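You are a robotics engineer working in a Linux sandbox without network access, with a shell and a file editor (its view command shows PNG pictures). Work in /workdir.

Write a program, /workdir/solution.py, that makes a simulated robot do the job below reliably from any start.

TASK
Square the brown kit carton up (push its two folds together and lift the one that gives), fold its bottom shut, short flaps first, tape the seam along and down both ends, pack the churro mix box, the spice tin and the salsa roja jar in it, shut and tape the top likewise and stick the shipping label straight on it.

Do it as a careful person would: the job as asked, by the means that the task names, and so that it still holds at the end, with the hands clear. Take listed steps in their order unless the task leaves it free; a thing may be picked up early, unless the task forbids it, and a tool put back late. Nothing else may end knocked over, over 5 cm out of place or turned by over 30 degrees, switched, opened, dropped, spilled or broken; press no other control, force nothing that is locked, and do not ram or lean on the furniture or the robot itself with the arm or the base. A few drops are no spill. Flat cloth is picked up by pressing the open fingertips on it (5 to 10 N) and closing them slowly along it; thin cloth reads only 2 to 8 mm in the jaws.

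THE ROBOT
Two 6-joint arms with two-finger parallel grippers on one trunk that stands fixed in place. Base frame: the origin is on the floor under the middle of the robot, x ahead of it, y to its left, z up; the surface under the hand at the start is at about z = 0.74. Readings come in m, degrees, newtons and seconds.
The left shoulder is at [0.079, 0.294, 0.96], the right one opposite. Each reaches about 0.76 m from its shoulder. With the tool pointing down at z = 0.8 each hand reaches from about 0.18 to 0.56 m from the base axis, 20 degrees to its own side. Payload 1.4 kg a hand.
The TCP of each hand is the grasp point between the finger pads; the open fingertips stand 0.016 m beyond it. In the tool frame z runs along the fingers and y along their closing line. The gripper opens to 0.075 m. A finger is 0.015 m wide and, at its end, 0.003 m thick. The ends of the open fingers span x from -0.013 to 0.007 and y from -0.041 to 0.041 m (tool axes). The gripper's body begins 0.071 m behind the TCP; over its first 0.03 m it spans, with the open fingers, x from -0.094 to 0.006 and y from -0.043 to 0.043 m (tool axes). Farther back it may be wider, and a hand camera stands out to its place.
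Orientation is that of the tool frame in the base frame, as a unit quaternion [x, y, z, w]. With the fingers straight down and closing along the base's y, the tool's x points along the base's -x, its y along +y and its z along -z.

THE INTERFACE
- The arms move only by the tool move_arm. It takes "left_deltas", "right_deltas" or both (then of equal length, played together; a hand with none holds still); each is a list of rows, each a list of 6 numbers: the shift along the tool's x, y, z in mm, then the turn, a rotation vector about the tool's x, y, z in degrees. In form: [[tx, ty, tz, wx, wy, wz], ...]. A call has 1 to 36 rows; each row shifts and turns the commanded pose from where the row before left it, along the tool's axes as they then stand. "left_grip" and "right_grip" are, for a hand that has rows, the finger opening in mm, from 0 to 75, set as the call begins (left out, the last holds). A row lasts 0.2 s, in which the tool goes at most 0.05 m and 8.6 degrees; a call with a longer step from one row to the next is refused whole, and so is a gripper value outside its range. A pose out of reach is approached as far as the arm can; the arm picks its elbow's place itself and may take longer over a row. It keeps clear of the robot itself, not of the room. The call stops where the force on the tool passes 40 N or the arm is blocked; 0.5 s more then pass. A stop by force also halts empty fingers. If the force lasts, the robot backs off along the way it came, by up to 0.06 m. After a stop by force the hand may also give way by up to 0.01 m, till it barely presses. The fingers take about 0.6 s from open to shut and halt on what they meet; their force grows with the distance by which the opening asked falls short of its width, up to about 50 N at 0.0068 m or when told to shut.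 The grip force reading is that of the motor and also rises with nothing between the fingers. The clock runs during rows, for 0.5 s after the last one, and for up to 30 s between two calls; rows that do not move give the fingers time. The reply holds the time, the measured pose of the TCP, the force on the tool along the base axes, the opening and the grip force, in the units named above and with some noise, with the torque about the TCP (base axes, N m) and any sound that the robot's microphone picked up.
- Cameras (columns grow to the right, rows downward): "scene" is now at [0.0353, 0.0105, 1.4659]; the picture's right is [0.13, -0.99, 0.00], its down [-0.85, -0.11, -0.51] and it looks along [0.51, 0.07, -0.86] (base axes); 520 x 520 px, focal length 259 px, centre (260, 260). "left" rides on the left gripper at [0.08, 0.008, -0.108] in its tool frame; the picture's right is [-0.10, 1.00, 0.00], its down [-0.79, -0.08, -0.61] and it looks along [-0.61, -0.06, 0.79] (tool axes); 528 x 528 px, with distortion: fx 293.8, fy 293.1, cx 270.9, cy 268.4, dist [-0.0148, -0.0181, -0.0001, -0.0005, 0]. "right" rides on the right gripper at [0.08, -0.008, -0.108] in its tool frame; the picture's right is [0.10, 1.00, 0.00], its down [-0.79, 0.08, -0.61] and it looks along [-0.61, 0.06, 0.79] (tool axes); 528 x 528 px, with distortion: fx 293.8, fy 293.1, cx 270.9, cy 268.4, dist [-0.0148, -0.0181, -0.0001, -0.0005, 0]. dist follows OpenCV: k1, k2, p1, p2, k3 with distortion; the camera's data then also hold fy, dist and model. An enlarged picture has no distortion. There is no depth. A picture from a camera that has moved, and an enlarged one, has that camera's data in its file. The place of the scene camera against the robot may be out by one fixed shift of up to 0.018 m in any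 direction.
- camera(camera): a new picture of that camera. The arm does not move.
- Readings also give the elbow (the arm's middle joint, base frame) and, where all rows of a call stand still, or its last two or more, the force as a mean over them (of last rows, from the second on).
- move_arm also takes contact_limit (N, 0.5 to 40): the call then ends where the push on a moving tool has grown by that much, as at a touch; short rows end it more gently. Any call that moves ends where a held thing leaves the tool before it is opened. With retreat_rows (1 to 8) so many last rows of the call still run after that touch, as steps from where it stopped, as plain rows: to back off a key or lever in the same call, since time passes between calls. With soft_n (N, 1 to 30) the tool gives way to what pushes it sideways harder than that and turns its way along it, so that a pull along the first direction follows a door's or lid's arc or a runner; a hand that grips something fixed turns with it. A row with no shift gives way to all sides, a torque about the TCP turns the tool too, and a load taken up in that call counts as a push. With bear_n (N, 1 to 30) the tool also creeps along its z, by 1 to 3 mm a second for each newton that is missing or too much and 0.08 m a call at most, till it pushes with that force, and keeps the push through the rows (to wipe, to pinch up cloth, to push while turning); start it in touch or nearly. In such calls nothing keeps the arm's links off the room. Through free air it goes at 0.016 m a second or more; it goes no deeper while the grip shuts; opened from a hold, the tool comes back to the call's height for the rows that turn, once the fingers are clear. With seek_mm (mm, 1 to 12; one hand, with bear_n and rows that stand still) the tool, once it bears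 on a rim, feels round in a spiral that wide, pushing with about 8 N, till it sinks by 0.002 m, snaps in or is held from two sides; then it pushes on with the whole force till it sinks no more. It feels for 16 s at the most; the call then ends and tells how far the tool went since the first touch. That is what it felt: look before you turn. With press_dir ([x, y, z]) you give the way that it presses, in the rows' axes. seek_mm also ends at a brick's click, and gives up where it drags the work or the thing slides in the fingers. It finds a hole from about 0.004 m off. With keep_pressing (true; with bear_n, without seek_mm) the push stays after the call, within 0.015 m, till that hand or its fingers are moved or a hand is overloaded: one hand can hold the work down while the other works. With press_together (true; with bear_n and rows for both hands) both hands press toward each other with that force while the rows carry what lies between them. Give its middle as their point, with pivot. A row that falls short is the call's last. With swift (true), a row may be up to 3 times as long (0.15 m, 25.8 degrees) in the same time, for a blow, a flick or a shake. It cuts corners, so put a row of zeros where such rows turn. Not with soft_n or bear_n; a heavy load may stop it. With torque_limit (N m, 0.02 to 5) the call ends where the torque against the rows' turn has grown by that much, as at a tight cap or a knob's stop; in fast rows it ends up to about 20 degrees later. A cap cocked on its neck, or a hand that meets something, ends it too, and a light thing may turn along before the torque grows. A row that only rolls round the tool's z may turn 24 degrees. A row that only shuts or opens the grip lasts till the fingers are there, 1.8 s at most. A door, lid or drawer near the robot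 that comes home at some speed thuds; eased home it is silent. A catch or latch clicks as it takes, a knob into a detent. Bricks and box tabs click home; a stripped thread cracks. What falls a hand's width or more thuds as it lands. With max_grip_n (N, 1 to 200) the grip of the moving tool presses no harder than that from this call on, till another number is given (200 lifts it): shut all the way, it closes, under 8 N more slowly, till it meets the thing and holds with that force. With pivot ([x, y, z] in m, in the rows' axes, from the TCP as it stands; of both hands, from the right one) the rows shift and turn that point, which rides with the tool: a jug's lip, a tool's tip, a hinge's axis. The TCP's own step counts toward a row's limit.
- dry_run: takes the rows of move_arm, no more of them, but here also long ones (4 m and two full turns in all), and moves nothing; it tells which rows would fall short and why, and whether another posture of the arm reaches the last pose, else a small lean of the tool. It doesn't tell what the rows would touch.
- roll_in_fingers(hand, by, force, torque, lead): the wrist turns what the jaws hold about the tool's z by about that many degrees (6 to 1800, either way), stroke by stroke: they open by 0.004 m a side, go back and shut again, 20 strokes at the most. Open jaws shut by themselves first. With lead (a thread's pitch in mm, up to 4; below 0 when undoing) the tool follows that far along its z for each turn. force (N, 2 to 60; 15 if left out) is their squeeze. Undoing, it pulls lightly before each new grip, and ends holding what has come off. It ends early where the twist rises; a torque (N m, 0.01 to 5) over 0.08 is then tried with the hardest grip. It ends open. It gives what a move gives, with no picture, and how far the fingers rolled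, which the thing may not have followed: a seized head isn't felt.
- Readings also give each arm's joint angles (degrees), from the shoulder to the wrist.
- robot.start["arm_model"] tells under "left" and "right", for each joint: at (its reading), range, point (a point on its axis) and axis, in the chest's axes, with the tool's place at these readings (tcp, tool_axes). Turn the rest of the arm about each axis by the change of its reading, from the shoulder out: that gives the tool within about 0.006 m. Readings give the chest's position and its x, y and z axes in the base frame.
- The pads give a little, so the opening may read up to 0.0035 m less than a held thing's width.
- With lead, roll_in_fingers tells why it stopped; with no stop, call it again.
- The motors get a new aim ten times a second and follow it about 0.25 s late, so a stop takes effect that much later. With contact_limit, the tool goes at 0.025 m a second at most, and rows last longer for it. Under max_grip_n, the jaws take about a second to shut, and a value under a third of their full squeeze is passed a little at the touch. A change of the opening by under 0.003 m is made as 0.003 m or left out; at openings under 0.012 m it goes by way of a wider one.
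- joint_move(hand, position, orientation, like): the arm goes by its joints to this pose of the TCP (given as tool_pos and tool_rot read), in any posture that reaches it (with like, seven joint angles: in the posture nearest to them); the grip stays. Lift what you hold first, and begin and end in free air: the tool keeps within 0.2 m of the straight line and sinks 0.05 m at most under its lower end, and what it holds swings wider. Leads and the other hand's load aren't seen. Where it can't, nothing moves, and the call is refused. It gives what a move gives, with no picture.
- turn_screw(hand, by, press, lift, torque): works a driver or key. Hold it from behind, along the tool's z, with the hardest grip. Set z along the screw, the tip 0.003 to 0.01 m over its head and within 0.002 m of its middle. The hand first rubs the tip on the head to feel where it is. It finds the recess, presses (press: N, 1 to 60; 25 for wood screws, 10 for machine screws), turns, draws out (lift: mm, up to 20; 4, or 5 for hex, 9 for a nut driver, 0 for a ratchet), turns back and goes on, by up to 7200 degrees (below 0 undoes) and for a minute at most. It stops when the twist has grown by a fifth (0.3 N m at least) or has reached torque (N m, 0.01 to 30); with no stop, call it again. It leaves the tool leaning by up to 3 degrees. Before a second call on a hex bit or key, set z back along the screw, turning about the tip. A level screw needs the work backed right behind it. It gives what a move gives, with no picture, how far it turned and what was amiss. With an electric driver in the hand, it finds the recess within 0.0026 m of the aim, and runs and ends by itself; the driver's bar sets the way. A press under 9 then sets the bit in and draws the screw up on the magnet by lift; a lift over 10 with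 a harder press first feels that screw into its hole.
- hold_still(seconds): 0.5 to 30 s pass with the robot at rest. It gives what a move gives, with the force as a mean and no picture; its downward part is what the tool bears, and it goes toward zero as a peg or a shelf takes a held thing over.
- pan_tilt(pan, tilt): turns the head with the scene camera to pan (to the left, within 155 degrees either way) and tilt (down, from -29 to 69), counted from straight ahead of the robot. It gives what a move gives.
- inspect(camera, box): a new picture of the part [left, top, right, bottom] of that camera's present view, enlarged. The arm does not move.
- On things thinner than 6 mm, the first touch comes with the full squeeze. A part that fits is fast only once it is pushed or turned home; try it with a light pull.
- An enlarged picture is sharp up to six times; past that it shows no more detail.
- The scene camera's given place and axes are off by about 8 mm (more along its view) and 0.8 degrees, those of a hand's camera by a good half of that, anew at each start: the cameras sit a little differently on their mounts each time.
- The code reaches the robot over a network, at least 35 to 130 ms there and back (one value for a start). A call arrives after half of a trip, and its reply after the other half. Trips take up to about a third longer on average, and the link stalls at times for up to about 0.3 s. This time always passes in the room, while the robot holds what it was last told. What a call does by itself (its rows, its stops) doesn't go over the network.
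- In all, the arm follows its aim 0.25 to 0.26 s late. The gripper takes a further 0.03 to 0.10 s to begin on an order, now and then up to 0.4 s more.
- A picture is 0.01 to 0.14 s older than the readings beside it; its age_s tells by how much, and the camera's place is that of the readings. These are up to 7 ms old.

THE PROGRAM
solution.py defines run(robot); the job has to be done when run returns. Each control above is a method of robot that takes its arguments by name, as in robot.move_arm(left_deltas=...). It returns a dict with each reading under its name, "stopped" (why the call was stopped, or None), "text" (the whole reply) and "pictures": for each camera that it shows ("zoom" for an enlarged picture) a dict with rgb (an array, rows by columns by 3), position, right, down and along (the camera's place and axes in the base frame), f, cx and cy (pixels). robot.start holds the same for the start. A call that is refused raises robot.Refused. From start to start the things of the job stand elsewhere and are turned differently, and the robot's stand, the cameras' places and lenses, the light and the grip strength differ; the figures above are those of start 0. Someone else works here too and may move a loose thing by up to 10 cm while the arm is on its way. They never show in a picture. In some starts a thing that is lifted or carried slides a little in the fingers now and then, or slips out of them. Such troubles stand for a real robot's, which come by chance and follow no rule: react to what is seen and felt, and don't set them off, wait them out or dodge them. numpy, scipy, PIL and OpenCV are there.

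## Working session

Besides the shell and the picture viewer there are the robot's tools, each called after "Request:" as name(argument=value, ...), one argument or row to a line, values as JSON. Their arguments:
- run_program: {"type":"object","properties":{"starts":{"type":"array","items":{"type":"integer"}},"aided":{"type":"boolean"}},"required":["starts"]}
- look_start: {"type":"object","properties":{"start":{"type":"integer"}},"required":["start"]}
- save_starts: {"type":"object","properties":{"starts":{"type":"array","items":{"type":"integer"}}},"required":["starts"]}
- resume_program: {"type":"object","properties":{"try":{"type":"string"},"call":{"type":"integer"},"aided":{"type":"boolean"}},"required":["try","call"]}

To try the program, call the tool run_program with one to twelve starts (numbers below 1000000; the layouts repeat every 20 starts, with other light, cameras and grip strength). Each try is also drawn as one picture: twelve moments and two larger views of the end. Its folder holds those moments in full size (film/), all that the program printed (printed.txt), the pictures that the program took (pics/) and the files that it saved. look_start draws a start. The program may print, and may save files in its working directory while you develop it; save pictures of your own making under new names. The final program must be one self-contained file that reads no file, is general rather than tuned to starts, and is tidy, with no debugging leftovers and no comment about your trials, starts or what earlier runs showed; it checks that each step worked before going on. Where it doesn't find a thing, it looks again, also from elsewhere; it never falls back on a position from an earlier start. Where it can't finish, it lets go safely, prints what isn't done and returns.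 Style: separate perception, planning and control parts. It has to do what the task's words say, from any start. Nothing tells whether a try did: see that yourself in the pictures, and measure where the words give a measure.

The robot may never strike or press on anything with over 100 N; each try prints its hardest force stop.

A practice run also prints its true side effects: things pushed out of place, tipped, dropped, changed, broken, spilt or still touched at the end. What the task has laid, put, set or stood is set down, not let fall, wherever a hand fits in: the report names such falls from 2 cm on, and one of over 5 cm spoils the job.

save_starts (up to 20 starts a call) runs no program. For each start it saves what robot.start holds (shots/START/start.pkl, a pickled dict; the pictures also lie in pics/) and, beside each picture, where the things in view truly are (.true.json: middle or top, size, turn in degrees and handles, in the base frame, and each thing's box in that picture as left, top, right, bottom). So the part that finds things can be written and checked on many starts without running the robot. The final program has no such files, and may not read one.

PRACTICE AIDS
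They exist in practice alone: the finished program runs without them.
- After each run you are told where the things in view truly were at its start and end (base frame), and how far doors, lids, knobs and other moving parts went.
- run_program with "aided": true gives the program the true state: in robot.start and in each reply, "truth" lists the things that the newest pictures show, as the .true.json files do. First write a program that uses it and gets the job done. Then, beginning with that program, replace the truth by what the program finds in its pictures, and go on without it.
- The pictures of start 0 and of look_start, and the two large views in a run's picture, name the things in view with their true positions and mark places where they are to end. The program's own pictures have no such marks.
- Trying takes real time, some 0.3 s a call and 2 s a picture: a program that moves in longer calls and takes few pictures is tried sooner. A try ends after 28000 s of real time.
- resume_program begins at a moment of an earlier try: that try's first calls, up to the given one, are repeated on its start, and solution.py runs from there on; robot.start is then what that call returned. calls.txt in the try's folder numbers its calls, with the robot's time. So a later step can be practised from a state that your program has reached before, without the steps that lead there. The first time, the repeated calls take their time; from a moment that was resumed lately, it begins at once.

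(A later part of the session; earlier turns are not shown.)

```bash
cd /workdir; cat src/54_carton.py
```

```text
# ======================================================================================
# Planning: strokes on the carton
# ======================================================================================

SKID = .006  # so far open, the right hand's lower finger rides on the table and the upper one meets the fold
FOLD_TIPS = {LEFT: fingertip(0, -1), RIGHT: fingertip(SKID, 1)}
SQUEEZE, CARTON_WEIGHT = 10., .9


def poses_of(aims):
    return np.array([aim.T for aim in aims])


def fold_aim(carton, hand, style, along, up, force=(0, 0), lean=51):
    """A fingertip at a place in the carton's cross-section."""
    tilt, skew = style
    R = rot(Z, skew) @ rot(X, tilt) @ frame(SIDE[hand] * sin(lean) * X - cos(lean) * Z, -Y)
    return Aim(carton.ground @ placed(R, FOLD_TIPS[hand], np.array([along, 0, up])),
               carton.ground[:3, :3] @ [force[0], 0, force[1]], FOLD_TIPS[hand])


def raising(carton, styles, corner, push, slack=0.):
    """Both hands on the two folds at this corner angle, pushed toward each other."""
    fold = np.array([LENGTH / 2, BOARD]) + (BREADTH + slack) * np.array([cos(corner), sin(corner)])
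    force = push * unit(fold + [LENGTH / 2, 0])
    lean = np.interp(corner, [50, 100], [51, 62])
    return {LEFT: fold_aim(carton, LEFT, styles[LEFT], -LENGTH / 2 - slack, .002, (force[0], -3), lean),
            RIGHT: fold_aim(carton, RIGHT, styles[RIGHT], *fold, -force)}


def skidding(carton, styles, off, up, push=0., press=0.):
    """Both hands beside the folds of the flat carton."""
    return {LEFT: fold_aim(carton, LEFT, styles[LEFT], -LENGTH / 2 - off, .002 + up, (push, -press)),
            RIGHT: fold_aim(carton, RIGHT, styles[RIGHT], LENGTH / 2 + BREADTH + off, .007 + up, (-push, -press))}


def squaring_strokes(carton, styles):
    steps = [skidding(carton, styles, .02, up) for up in (.04, 0)] + [raising(carton, styles, c, 0) for c in (30, 70, 100, 135)]
    return {hand: poses_of([step[hand] for step in steps]) for hand in HANDS}


def plan_squaring(places, table, solids):
    """For each place of the flat carton: each hand's tilt and skew for squaring it there, and a score."""
    styles = {LEFT: [(tilt, skew) for tilt in (0, 10, 20) for skew in (-15, 0, 15)], RIGHT: [(0, skew) for skew in (-25, -12, 0)]}
    origin = Carton((0, 0, 0), corner=FLAT)
    strokes = {hand: np.array([squaring_strokes(origin, dict.fromkeys(HANDS, style))[hand] for style in styles[hand]])
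               for hand in HANDS}
    dislikes = {hand: np.abs(np.array(styles[hand]) - [10 * (hand == LEFT), 0]).sum(1) / 100 for hand in HANDS}
    outline = edge_points(origin.faces())
    for place in places:
        T = planar(*place, 0)
        room = clearance(apply(T, outline), 0, solids[1:])
        if min(apply(T, [[-.14, 0, 0], [.29, 0, 0]])[:, 0]) < table[0] + .04 or room < .001:
            yield None, -9
        else:
            scores = {hand: graded(merit(hand, T @ strokes[hand], hand_balls(0), solids, .005), dislikes[hand]) for hand in HANDS}
            yield ({hand: styles[hand][scores[hand].argmax()] for hand in HANDS},
                   sum(score.max() for score in scores.values()) - 40 * max(.016 - room, 0))


def attitudes(directions, rolls=range(0, 360, 30)):
    return np.array([frame(z, Z + .01 * Y) @ rot(Z, roll) for z in directions for roll in rolls])


def cone(axis, angles):
    """Directions at these angles from an axis."""
    axes = frame(axis, np.array([.3, .5, .8]))
    return [axes @ (sin(a) * heading(b) + cos(a) * Z) for a in angles for b in np.arange(0, 360, min(360, 15 / (sin(a) + .01)))]


def touching(hand, strokes, boards, solids, width=0., spare=0.):
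    """The merit of strokes (n, steps, 4, 4) in which only the tips may touch each step's boards, or come within the spare distance."""
    balls = hand_balls(width)
    merits = merit(hand, strokes, balls, solids, .012)
    away = np.linalg.norm(balls[:, None, :3] - [fingertip(width, finger) for finger in (-1, 1)], axis=-1).min(1)
    body = np.c_[balls[:, :3], balls[:, 3] + np.minimum(.08 * away - .002, .004)][away > .012]
    for k, step in enumerate(boards):
        keep = merits > 0
        middles, radii = arm_balls(hand, inverse(hand, strokes[keep, k])[0], body)
        merits[keep] = np.minimum(merits[keep], (clearance(middles, radii, step) + .005 - spare) / (.008 + spare))
    return merits


def at_tips(axes, points, tip=fingertip()):
    """Tool poses (n, steps, 4, 4) with axes (n, steps or 1, 3, 3) that have the tip at the points (steps, 3)."""
    axes = np.broadcast_to(axes, (len(axes), len(points), 3, 3))
    poses = np.broadcast_to(np.eye(4), axes.shape[:2] + (4, 4)).copy()
    poses[..., :3, :3], poses[..., :3, 3] = axes, points - axes @ tip
    return poses


def approached(strokes, shifts, steps=(0,)):
    """Strokes (n, steps, 4, 4) followed by the poses from which they are begun or to which they are left."""
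    extra = strokes[:, steps].copy()
    extra[..., :3, 3] += shifts
    return np.concatenate([strokes, extra], 1)


def graded(merits, dislikes):
    return np.where(merits > 0, merits - dislikes, -9)


def pick(strokes, merits, dislikes):
    scores = graded(merits, dislikes)
    return strokes[scores.argmax()], scores.max()


def strained(hand, poses, forces):
    """The joint angles that are commanded for the fingertips to exert the forces, and the share of each that they then exert."""
    q = inverse(hand, poses)[0]
    yielding, share = straining(hand, q, fingertip(), forces)
    return q + yielding, share


STRAINED_SLACK = .012  # the robot keeps the commanded postures apart as well, but they need less room


def pick_pair(strokes, scores, balls, enough=.03, forces=None):
    """The best stroke of each hand among those in which the two arms keep apart, step by step."""
    best, bodies = {}, {}
    for hand in HANDS:
        usable = np.flatnonzero(scores[hand] > -9)
        if not len(usable):
            return None, -9
        poses = strokes[hand][usable]
        q = np.stack([inverse(hand, poses)[0]] + ([strained(hand, poses, forces[hand][usable])[0]] if forces else []), 1)
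        middles, radii = arm_balls(hand, q, balls[hand])
        intrusion = (radii - SIDE[hand] * middles[..., 1]).max(-1).mean((1, 2))
        chosen = np.union1d(*(np.argsort(weight * intrusion - scores[hand][usable])[:12] for weight in (0, 25)))
        best[hand], bodies[hand] = usable[chosen], (middles[chosen], radii)
    slack = STRAINED_SLACK * np.arange(1 + bool(forces))
    room = np.array([(apart((middles, bodies[LEFT][1]), bodies[RIGHT]).min(-1) + slack).min(-1) for middles in bodies[LEFT][0]])
    joint = graded(np.minimum(1.5 * room / enough - .5, 1), 1 - (scores[LEFT][best[LEFT], None] + scores[RIGHT][best[RIGHT]]) / 2)
    chosen = np.unravel_index(joint.argmax(), joint.shape)
    return {hand: strokes[hand][best[hand][k]] for hand, k in zip(HANDS, chosen)}, joint.max()


PAD_SLANTS = [(0, 0)] + [(r * cos(a), r * sin(a)) for r in (7, 14) for a in range(0, 360, 45)]  # up to here the rubber meets a board
BARE_SLANTS = [(r * cos(a), r * sin(a)) for r in (28, 42, 55) for a in range(0, 360, 45)]


def slanted(normal, slants, rolls=range(0, 360, 30)):
    """Tool axes that lean from a board's inward normal by these angles toward the tool's x and y, and how far they lean."""
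    leans = np.array([turn([y, -x, 0]) for x, y in slants])
    return (attitudes([normal], rolls)[:, None] @ leans).reshape(-1, 3, 3), np.tile(np.linalg.norm(slants, axis=1), len(rolls))


def sliding_way(flat, goal, solids):
    """The places through which the flat carton comes to the goal, on a bow where that takes it round something."""
    outline = edge_points(flat.but(place=(0, 0, 0)).faces())
    shares = np.linspace(0, 1, 9)[:, None]

    def way(bow):
        return flat.place + shares * (goal - flat.place) + 4 * shares * (1 - shares) * bow

    def score(bow):
        room = clearance(np.array([apply(planar(*place, 0), outline) for place in way(bow)[1:-1]]), 0, solids[1:])
        return np.minimum(room, .02).sum() - np.abs(bow) @ [.1, .1, .0003]

    return way(max(np.array(list(itertools.product((0, -.02, -.04), (0, -.03), (0, 6)))), key=score))[::2]


def plan_sliding(start, goal, table, solids):
    """Fingertips pressed on the flat carton along its way, and their opening: both hands steer it, or else the right one draws it."""
    path = np.array([planar(*place, TABLE) for place in sliding_way(start, goal.place, solids)])

    def presses(hand, alongs, slants, width):
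        axes, leans = slanted(-Z, slants)
        spots = np.array([(x, y, .009 + .02 * max(x, 0)) for x in alongs for y in (0, -.035, -.075)])
        strokes = np.concatenate([path @ at_tips(axes[:, None], spot[None]) for spot in spots])
        merits = merit(hand, approached(strokes, .03 * Z), hand_balls(width), solids, .012) * (strokes[..., 0, 3].min(1) > table[0] + .03)
        return strokes, graded(merits, np.tile(leans / 50, len(spots)) + np.repeat(3 * np.abs(spots - [alongs[0], 0, 0]).sum(1), len(axes)))

    if abs(goal.place[2] - start.place[2]) > 5:
        strokes, scores = {}, {}
        for hand, alongs in ((LEFT, (-.06, -.085, -.02)), (RIGHT, (.17, .22))):
            strokes[hand], scores[hand] = presses(hand, alongs, PAD_SLANTS, 0)
        poses, score = pick_pair(strokes, scores, dict.fromkeys(HANDS, hand_balls(0)))
        if score > -9:
            return (poses, 0), score
    strokes, scores = presses(RIGHT, (.075, .03, .12), [(0, 0), (8, 0), (15, 0), (-12, 0)], OPEN)
    return ({RIGHT: strokes[scores.argmax()]}, OPEN), scores.max()


def turning_path(start, goal, angle, lift):
    """Poses of the carton as it is lifted, rolled about its length and set down."""
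    corners = apply(inv(start.T), start.faces().reshape(-1, 3))
    path = [start.T]
    for t in np.linspace(0, 1, 2 + max(1, abs(angle) // 22)):
        place = start.place + (goal.place - start.place) * t
        middle = start.T[:3, 3] + (goal.T[:3, 3] - start.T[:3, 3]) * t
        R = rot(Z, place[2] - start.place[2]) @ start.T[:3, :3] @ rot(X, angle * t)
        path.append(pose([*middle[:2], TABLE + lift - (corners @ R[2]).min()], R))
    return np.array(path + [pose(goal.T[:3, 3], path[-1][:3, :3])])


LEADING_GAP = .07  # of the fingers round a flap


def plan_flap_grip(carton, end, wall, path, bends, solids):
    """A hand that holds a flap, bent out by these angles along the carton's path: its poses, then those to come from and to leave to."""
    side = rot(Y, 180 - 90 * WALLS.index(wall))
    crease = side @ ([0, end * LONG_HINGE, (BREADTH + BOARD) / 2] if wall in LONG else [0, end * SHORT_HINGE, (LENGTH + BOARD) / 2])
    flaps = path @ np.array([pose(crease, side @ rot(X, end * bend)) for bend in bends])
    styles = np.array(list(itertools.product((0, -.022, .022, -.04, .04), (.042, .053, .064), range(-60, 61, 10), (-1, 1))))
    grips = np.array([pose([along, end * out, 0], rot(Z, lean) @ frame(-end * Y, sign * X)) for along, out, lean, sign in styles])
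    balls = hand_balls(LEADING_GAP)
    flap = solid(np.eye(4), [LENGTH if wall in LONG else BREADTH, 2 * FLAP, 0])
    fitting = clearance(np.array([apply(grip, balls[:, :3]) for grip in grips]), balls[:, 3], [flap]) > .007
    styles, grips = styles[fitting], grips[fitting]
    strokes = approached(flaps @ grips[:, None], .06 * end * np.array([path[0, :3, 1], flaps[-1, :3, 1]]), (0, -1))
    others = sheets(np.delete(carton.faces(), 4 + 2 * WALLS.index(wall) + (end > 0), 0))
    boards = [[(T @ inv(carton.T) @ board, half) for board, half in others] for T in (*path, path[0], path[-1])]
    plans = []
    for hand in HANDS:
        merits = np.minimum(*(touching(hand, strokes[:, steps], [boards[k] for k in steps], solids, width, .01)
                              for steps, width in (([0, -3, -2, -1], LEADING_GAP), (range(1, len(path) - 1), BOARD))))
        crossing = np.maximum(-SIDE[hand] * apply_all(strokes[:, 0], -.2 * Z)[:, 1], 0)
        poses, score = pick(strokes, merits, np.abs(styles - [0, .042, 0, 0]) @ [6, 8, .003, 0] + 4 * crossing + .3 * (wall in SHORT))
        plans.append(((hand, poses), score))
    return max(plans, key=lambda plan: plan[1])


def plan_leading(start, goal, solids):
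    """Sliding the carton by one of the flaps that stand out."""
    path = turning_path(start, goal, 0, .002)
    if start.stance == LYING:
        flaps = itertools.product([-1] * (not start.base) + [1] * bool(start.long.max() < 20), ("back", *SHORT))
    else:
        flaps = [(1, wall) for wall, angle in zip(LONG, start.long) if angle < 20]
    return max((plan_flap_grip(start, *flap, path, np.zeros(len(path)), solids) for flap in flaps),
               key=lambda plan: plan[1], default=(None, -9))


STANDING = np.array([(0, 18, 0), (20, 3, .004), (40, 0, .016), (60, 4, .018), (78, 7, .012), (78, 7, 0), (90, -4, 0)])  # roll, flap's bend, lift


def plan_standing(lying, goal, solids):
    """Rolling the carton up by the upper flap of its near end; its far lower edge is set down first."""
    corners = apply(inv(lying.T), lying.faces().reshape(-1, 3))
    edge = np.array([0, corners[:, 1].max(), -FLANK])
    upright = pose(goal.T[:3, 3], goal.ground[:3, :3] @ rot(X, -90))
    path = []
    for roll, _, lift in STANDING:
        t = min(roll / STANDING[-2, 0], 1)
        R = rot(Z, t * (goal.place[2] - lying.place[2])) @ lying.T[:3, :3] @ rot(X, -roll)
        path.append(placed(R, edge, apply(lying.T, edge) * (1 - t) + apply(upright, edge) * t + lift * Z))
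    return plan_flap_grip(lying, -1, "back", np.array(path), STANDING[:, 1], solids)


TURNING_GAPS = .07, .055, .04  # of the left fingers


def plan_turning(start, goal, angle, solids):
    """For a carton with a shut end: the left hand's two fingertips turn it, the right hand's one is its pivot."""
    path = turning_path(start, goal, angle, .015 if angle else .003)
    ends = {hand: apply_all(path, -SIDE[hand] * END * X) for hand in HANDS}
    boards = [[solid(T, [2 * END, .25, 2 * FLANK])] for T in path]
    styles = np.array(list(itertools.product([-14, -7, 0, 6, 12] + [-45, -30, 28, 40] * (not angle), range(0, 360, 15))))
    grips = np.array([rot(X, roll) @ frame(X, Z) @ rot(Y, skew) for skew, roll in styles])
    left = at_tips(path[:, :3, :3] @ grips[:, None], ends[LEFT])
    outward = .025 * path[[0, -1], :3, 0]
    picks = [(*pick(left, touching(LEFT, approached(left, -outward, (0, -1)), boards, solids, width),
                    np.abs(styles[:, 0]) / 70 + 15 * (TURNING_GAPS[0] - width)), width) for width in TURNING_GAPS]
    left, left_score, width = max(picks, key=lambda found: found[1])
    yaws = np.array([rot(Z, azimuth(T[:3, 0])) for T in path])
    axes, leans = slanted(-X, PAD_SLANTS + BARE_SLANTS)
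    right = at_tips(yaws @ axes[:, None], ends[RIGHT])
    right, right_score = pick(right, touching(RIGHT, approached(right, outward, (0, -1)), boards, solids), leans / 100)
    return ({LEFT: left, RIGHT: right}, path[:, :3, 0], width), min(left_score, right_score)


def on_flap(carton, wall, angle, radius, along=0.):
    """A point on the outside of an upper flap that is folded in by the angle, and the way to push it."""
    out = {"left": -X, "right": X, "front": Y, "back": -Y}[wall]
    hinge = out * LENGTH / 2 + (SHORT_HINGE - LONG_HINGE) * Z if wall in SHORT else out * BREADTH / 2
    normal = out * cos(angle) + Z * sin(angle)
    point = hinge + radius * (Z * cos(angle) - out * sin(angle)) + BOARD * normal + along * (Y if wall in SHORT else X)
    return apply(carton.lid, point), -carton.lid[:3, :3] @ normal


def against_flap(carton, wall, steps, axes, along):
    """For shut fingers with axes (n, steps or 1, 3, 3) that just touch a flap at each angle and radius: the strokes, the flap's
    normals, how far the tips stay off it because its edge meets the fingers' side, and the ways in which they push."""
    points, normals = map(np.array, zip(*(on_flap(carton, wall, angle, radius, along) for angle, radius in steps)))
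    radial = np.array([on_flap(carton, wall, angle, radius + 1, along)[0] for angle, radius in steps]) - points
    strokes = at_tips(axes, points)
    out, ahead = (np.einsum("nsij,si->nsj", strokes[..., :3, :3], axis) @ (finger_edges(0) - fingertip()).T for axis in (radial, normals))
    off, more = (np.where(out < reach - np.array(steps)[:, 1:], ahead, 0).max(-1) for reach in (FLAP, FLAP + .01))
    strokes[..., :3, 3] -= off[..., None] * normals
    return strokes, normals, off, unit(.01 * normals - (more - off)[..., None] * radial)


CREASED = 27  # the angle at which a short flap rests after its creasing


def plan_creasing(carton, wall, solids):
    """Bending a flap in between the jaws, which unlike a push cannot set a loose carton askew."""
    plans = []
    for deepest in (54, 50, 45):
        bends = -np.array([0, .33 * deepest, .66 * deepest, deepest, CREASED])
        plan, score = plan_flap_grip(carton, 1, wall, np.array([carton.T] * len(bends)), bends, solids)
        plans.append((plan, score + (deepest - 47) / 10 * (score > -9)))
    return max(plans, key=lambda plan: plan[1])


def plan_overbending(carton, solids):
    """Each hand bends its creased short flap far past level with its shut fingers, which may lie along it at last."""
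    steps = [(0, .058), (30, .058), (58, .056), (85, .052), (108, .052), (128, .055), (152, .058)]
    boards = [sheets(carton.but(short=max(angle, CREASED)).faces()) for angle, _ in steps[:-2]]
    boards += 2 * [sheets(carton.faces()[[0, 2, 5, 9]])]
    styles = np.array(list(itertools.product(range(0, 24, 4), (-20, -10, 0, 10, 20), (-20, -10, 0, 10, 20))))
    strokes, scores, pushes = {}, {}, {}
    for hand in HANDS:
        axes = np.array([carton.lid[:3, :3] @ rot(X, roll) @ rot(Y, -SIDE[hand] * lean) @ frame(-Z, heading(yaw - 90))
                         for lean, yaw, roll in styles])
        strokes[hand], pushes[hand], off, _ = against_flap(carton, hand, steps, axes[:, None], -.025)
        merits = touching(hand, strokes[hand], boards, solids)
        scores[hand] = graded(merits, np.abs(styles - [8, 0, 0]) @ [.01, .005, .008] + 60 * np.maximum(off[:, -1] - .004, 0))
    poses, score = pick_pair(strokes, scores, dict.fromkeys(HANDS, hand_balls(0)), .02)
    return (poses, pushes), score


ALONG_SEAM = {LEFT: -.055, RIGHT: .015}  # where each hand works on the long flaps
PLOUGHING = 0, 18, 36, 54, 72, 90  # the angles through which a long flap is folded
RADII = {LEFT: (.06, .056, .054, .055, .056, .053), RIGHT: (.06, .056, .054, .052, .047, .048)}  # of the fingertips meanwhile
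STRAYING = {LEFT: (4, 4, 4, 4, 4, 2), RIGHT: (4, 4, 4, 4, 1, 1)}  # the most force with which they keep to these
GRIPPING_GAP, HOLDING_GAP = .06, .042  # of the left fingers round the near flap, and on both flaps
PINNING, BACKING = 19., 4.5  # the forces that hold the flaps down, and the carton against a push
SPREADING = 10, 11, 13, PINNING
SPRUNG = 50  # the angle to which a shut long flap springs back


def ploughs(carton, hand, axes):
    """Strokes, with the poses to come from, in which the shut fingers' side bears steeply on a long flap's edge; and their pushes."""
    strokes, _, _, pushes = against_flap(carton, LONG[hand == LEFT], list(zip(PLOUGHING, RADII[hand])), axes, ALONG_SEAM[hand])
    return approached(strokes, -.025 * pushes[:, :1]), pushes


def plan_long_flaps(carton, solids):
    """The right hand ploughs the far flap down while the left grips the near one, and pins it while the left ploughs the near one
    down, twists on the spot and spreads its fingers over both."""
    R, count = carton.lid[:3, :3], len(PLOUGHING)

    def boards(far, near):
        return sheets(carton.but(short=90, long=np.minimum([far, near], 90)).faces())

    def awkward(pushes):
        return np.abs(np.degrees(np.arcsin(-pushes[:, :3, 2])) - 50).max(1) / 30

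    def weak(hand, poses):
        return 5 * (1 - strained(hand, poses, -PINNING * Z)[1])

    def steady(strokes, *forces):
        return np.broadcast_to(forces, (len(strokes), len(forces), 3))

    pins = attitudes(cone(unit([-.5, .1, -1]), (0, 12, 24)), range(0, 360, 20))
    axes = np.concatenate([R @ np.array([rot(X, roll * share) for share in (1, 1, 1, .7, .35, 0)]) @ pins[:, None] for roll in (0, 15, 30, 42)])
    right, pushes = ploughs(carton, RIGHT, axes)
    usable = awkward(pushes) < .8
    right, pushes = right[usable], pushes[usable]
    merits = touching(RIGHT, right, [boards(angle + 25, 0) for angle in PLOUGHING] + [boards(0, 0)], solids)
    swinging = sheets([carton.but(long=angle).faces()[9] for angle in (30, 45)])
    passing = clearance(*arm_balls(RIGHT, inverse(RIGHT, right[:, count - 1])[0], hand_balls(0)), swinging)
    merits = np.minimum(merits, (passing - .014) / .018)
    scores = {RIGHT: graded(merits, awkward(pushes) + 1 + right[:, count - 1, 2, 2] + weak(RIGHT, right[:, count - 1]))}
    forces = {RIGHT: np.concatenate([10 * pushes, steady(right, 0 * Z, *[R @ [0, -BACKING, -PINNING]] * count, *[-PINNING * Z] * 5)], 1)}

    styles = np.array(list(itertools.product((10, 20, 28, 36, 45), (-10, 0, 10, 20), (-60, -90), (0, 10, 20))))
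    leans = np.array([rot(Y, -lean) @ frame(-Z, -X) for lean in styles[:, 0]])
    holds = np.array([rot(Z, yaw) for yaw in styles[:, 1]]) @ leans

    def twisted(share, least=0):
        return np.array([R @ rot(X, max(roll * share, least)) @ hold @ rot(Z, twist * share) for hold, (_, _, twist, roll) in zip(holds, styles)])[:, None]

    left, pushes = ploughs(carton, LEFT, twisted(1))
    grip, normal = on_flap(carton, "back", 0, .048, ALONG_SEAM[LEFT])
    spot = on_flap(carton, "back", 90, RADII[LEFT][-1], ALONG_SEAM[LEFT])[0][None]
    left = np.concatenate([left, at_tips(twisted(.5, 8), spot), at_tips(twisted(0, 8), spot),
                           *(at_tips(twisted(0, roll), spot, fingertip(HOLDING_GAP, -1)) for roll in (8, 0)),
                           approached(at_tips(R @ leans[:, None], grip[None] + BOARD / 2 * normal, 0 * Z), .055 * Z)], 1)
    merits = touching(LEFT, left, [boards(90, angle + 25) for angle in PLOUGHING], solids)
    scores[LEFT] = graded(merits, awkward(pushes) + np.abs(styles[:, :2] - [20, 0]) @ [.01, .005] + weak(LEFT, left[:, count + 4]))
    forces[LEFT] = np.concatenate([steady(left, *[R @ [0, BACKING, -4]] * (count + 1)), 10 * pushes, steady(left, 0 * Z, *np.outer(SPREADING, -Z))], 1)
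    steps = {LEFT: [-2] * (count + 1) + [*range(count + 5)], RIGHT: [*range(count + 1)] + [count - 1] * (count + 5)}
    poses, score = pick_pair({LEFT: left[:, steps[LEFT]], RIGHT: right[:, steps[RIGHT]]}, scores,
                             {LEFT: hand_balls(HOLDING_GAP + .01), RIGHT: hand_balls(0)}, .02, forces)
    if poses is None:
        return None, score
    strokes = {LEFT: poses[LEFT][count + 1:-4], RIGHT: poses[RIGHT][:count + 1]}
    pushes = {hand: ploughs(carton, hand, strokes[hand][None, :count, :3, :3])[1][0] for hand in HANDS}
    return (poses[LEFT][0], strokes, pushes, poses[LEFT][-4:]), score


def gun_pose(roller, way, elevation):
    """The upright gun with its roller at a point; at elevation 0 the handle leads along the way."""
    u = -(way * cos(elevation) + Z * sin(elevation))
    v = Z * cos(elevation) - way * sin(elevation)
    return placed(np.c_[u, v, np.cross(u, v)], ROLLER, roller)


BEND = np.pi / 2 * ROLLER_RADIUS  # the roller's way round an edge
BRINK, TAIL = END + BEND + .012, END + BEND + .052  # where the tape is pressed on a wall, from above down
FIRST_WALL, LAST_WALLS = 112, (2, 10, 18, 26)  # the gun's elevation on the right wall, and the choices on the left one
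TAPE_WAY = [[(-TAIL, FIRST_WALL), (-BRINK, FIRST_WALL)], [(-END + .016, 100), (-.06, 95), (-.02, 92)],
            [(-.02, 92), (.018, 68), (.055, 40), (END - .022, 6)]]  # places and elevations up to the left wall
CUTTING = [(TAIL + .015, 40, .008), (TAIL + .015, 65, .02), (TAIL + .015, 65, .05)]
TAPING_GRASP = gun_grasp(1, -2)
LAYING, HOLDING = 6.5, np.array([-2.5, 0, -17])  # the forces with which tape is rolled on, and the carton held against that


def on_seam(carton, along, elevation, off=0.):
    """The gun with its roller on the tape's way, counted from the middle toward the left end, and the way to press."""
    past = abs(along) - END
    angle = 90 * np.clip(past / BEND, 0, 1)
    normal = -np.sign(along) * sin(angle) * X + cos(angle) * Z
    touch = np.array([-np.clip(along, -END, END), 0, BOARD - max(past - BEND, 0)])
    roller = apply(carton.lid, touch + (ROLLER_RADIUS + off) * normal)
    return gun_pose(roller, -carton.lid[:3, 0], elevation), -carton.lid[:3, :3] @ normal


def plan_taping(carton, solids):
    """The gun's elevation on the left wall, and the left hand's hold on the top meanwhile."""
    axes = attitudes(cone(-Z, (0, 15, 28, 40, 50)))
    spots = np.array(list(itertools.product((-.08, -.045, 0), (-.05, 0, .04), [BOARD])))
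    holds = np.concatenate([at_tips(axes[:, None], apply(carton.lid, [spot])) for spot in spots])
    merits = touching(LEFT, approached(holds, .03 * Z), [sheets(carton.but(short=90, long=90).faces())], solids)
    holds, spots, merits = holds[merits > 0, 0], spots.repeat(len(axes), 0)[merits > 0], merits[merits > 0]
    force, bare = carton.lid[:3, :3] @ HOLDING, hand_balls(gripped_width(GUN))
    commanded, share = strained(LEFT, holds, force)
    lefts = [arm_balls(LEFT, q, hand_balls(0)) for q in (inverse(LEFT, holds)[0], commanded)]
    dislikes = 1.2 * (1 + holds[:, 2, 2]) + 2 * np.abs(spots[:, 1]) + 3 * (1 - share)
    plans = []
    for last in LAST_WALLS * bool(len(holds)):
        steps = [on_seam(carton, along, last, off) for along, off in ((END + BEND, .02), (BRINK, 0), (TAIL + .012, 0))]
        q, margin = inverse(RIGHT, np.array([gun @ TAPING_GRASP for gun, _ in steps]))
        pressing = q + straining(RIGHT, q, apply(inv(TAPING_GRASP), ROLLER), (LAYING + 1) * steps[-1][1])[0]
        rights = arm_balls(RIGHT, q, np.vstack([bare, thing_balls(GUN, inv(TAPING_GRASP))])), arm_balls(RIGHT, np.vstack([q, pressing]), bare)
        own = min(clearance(*rights[1], PLATFORM).min() / .015, (margin.min() - 2) / 8, 1)
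        if own > 0:
            room = np.min([apart(left, (middle, radii)) for left, (middles, radii) in zip(lefts, rights) for middle in middles], 0)
            hold, score = pick(holds, np.minimum(np.minimum(merits, own), (room - .012) / .022), dislikes)
            plans.append(((last, Aim(hold, force)), score))
    return max(plans, key=lambda plan: plan[1], default=(None, -9))


def tapability(carton, solids):
    """Positive where both arms can shut and tape the carton, even if it turns a little meanwhile."""
    cartons = [carton.but(place=carton.place + [0, 0, yaw]) for yaw in (-3, 3)]
    guns = [on_seam(turned, *step)[0] for turned in cartons for step in (*sum(TAPE_WAY, []), *CUTTING)]
    return min((inverse(RIGHT, guns @ TAPING_GRASP)[1].min() - 4) / 10, plan_taping(cartons[1], solids)[1] + .2,
               plan_long_flaps(carton, solids)[1])
```

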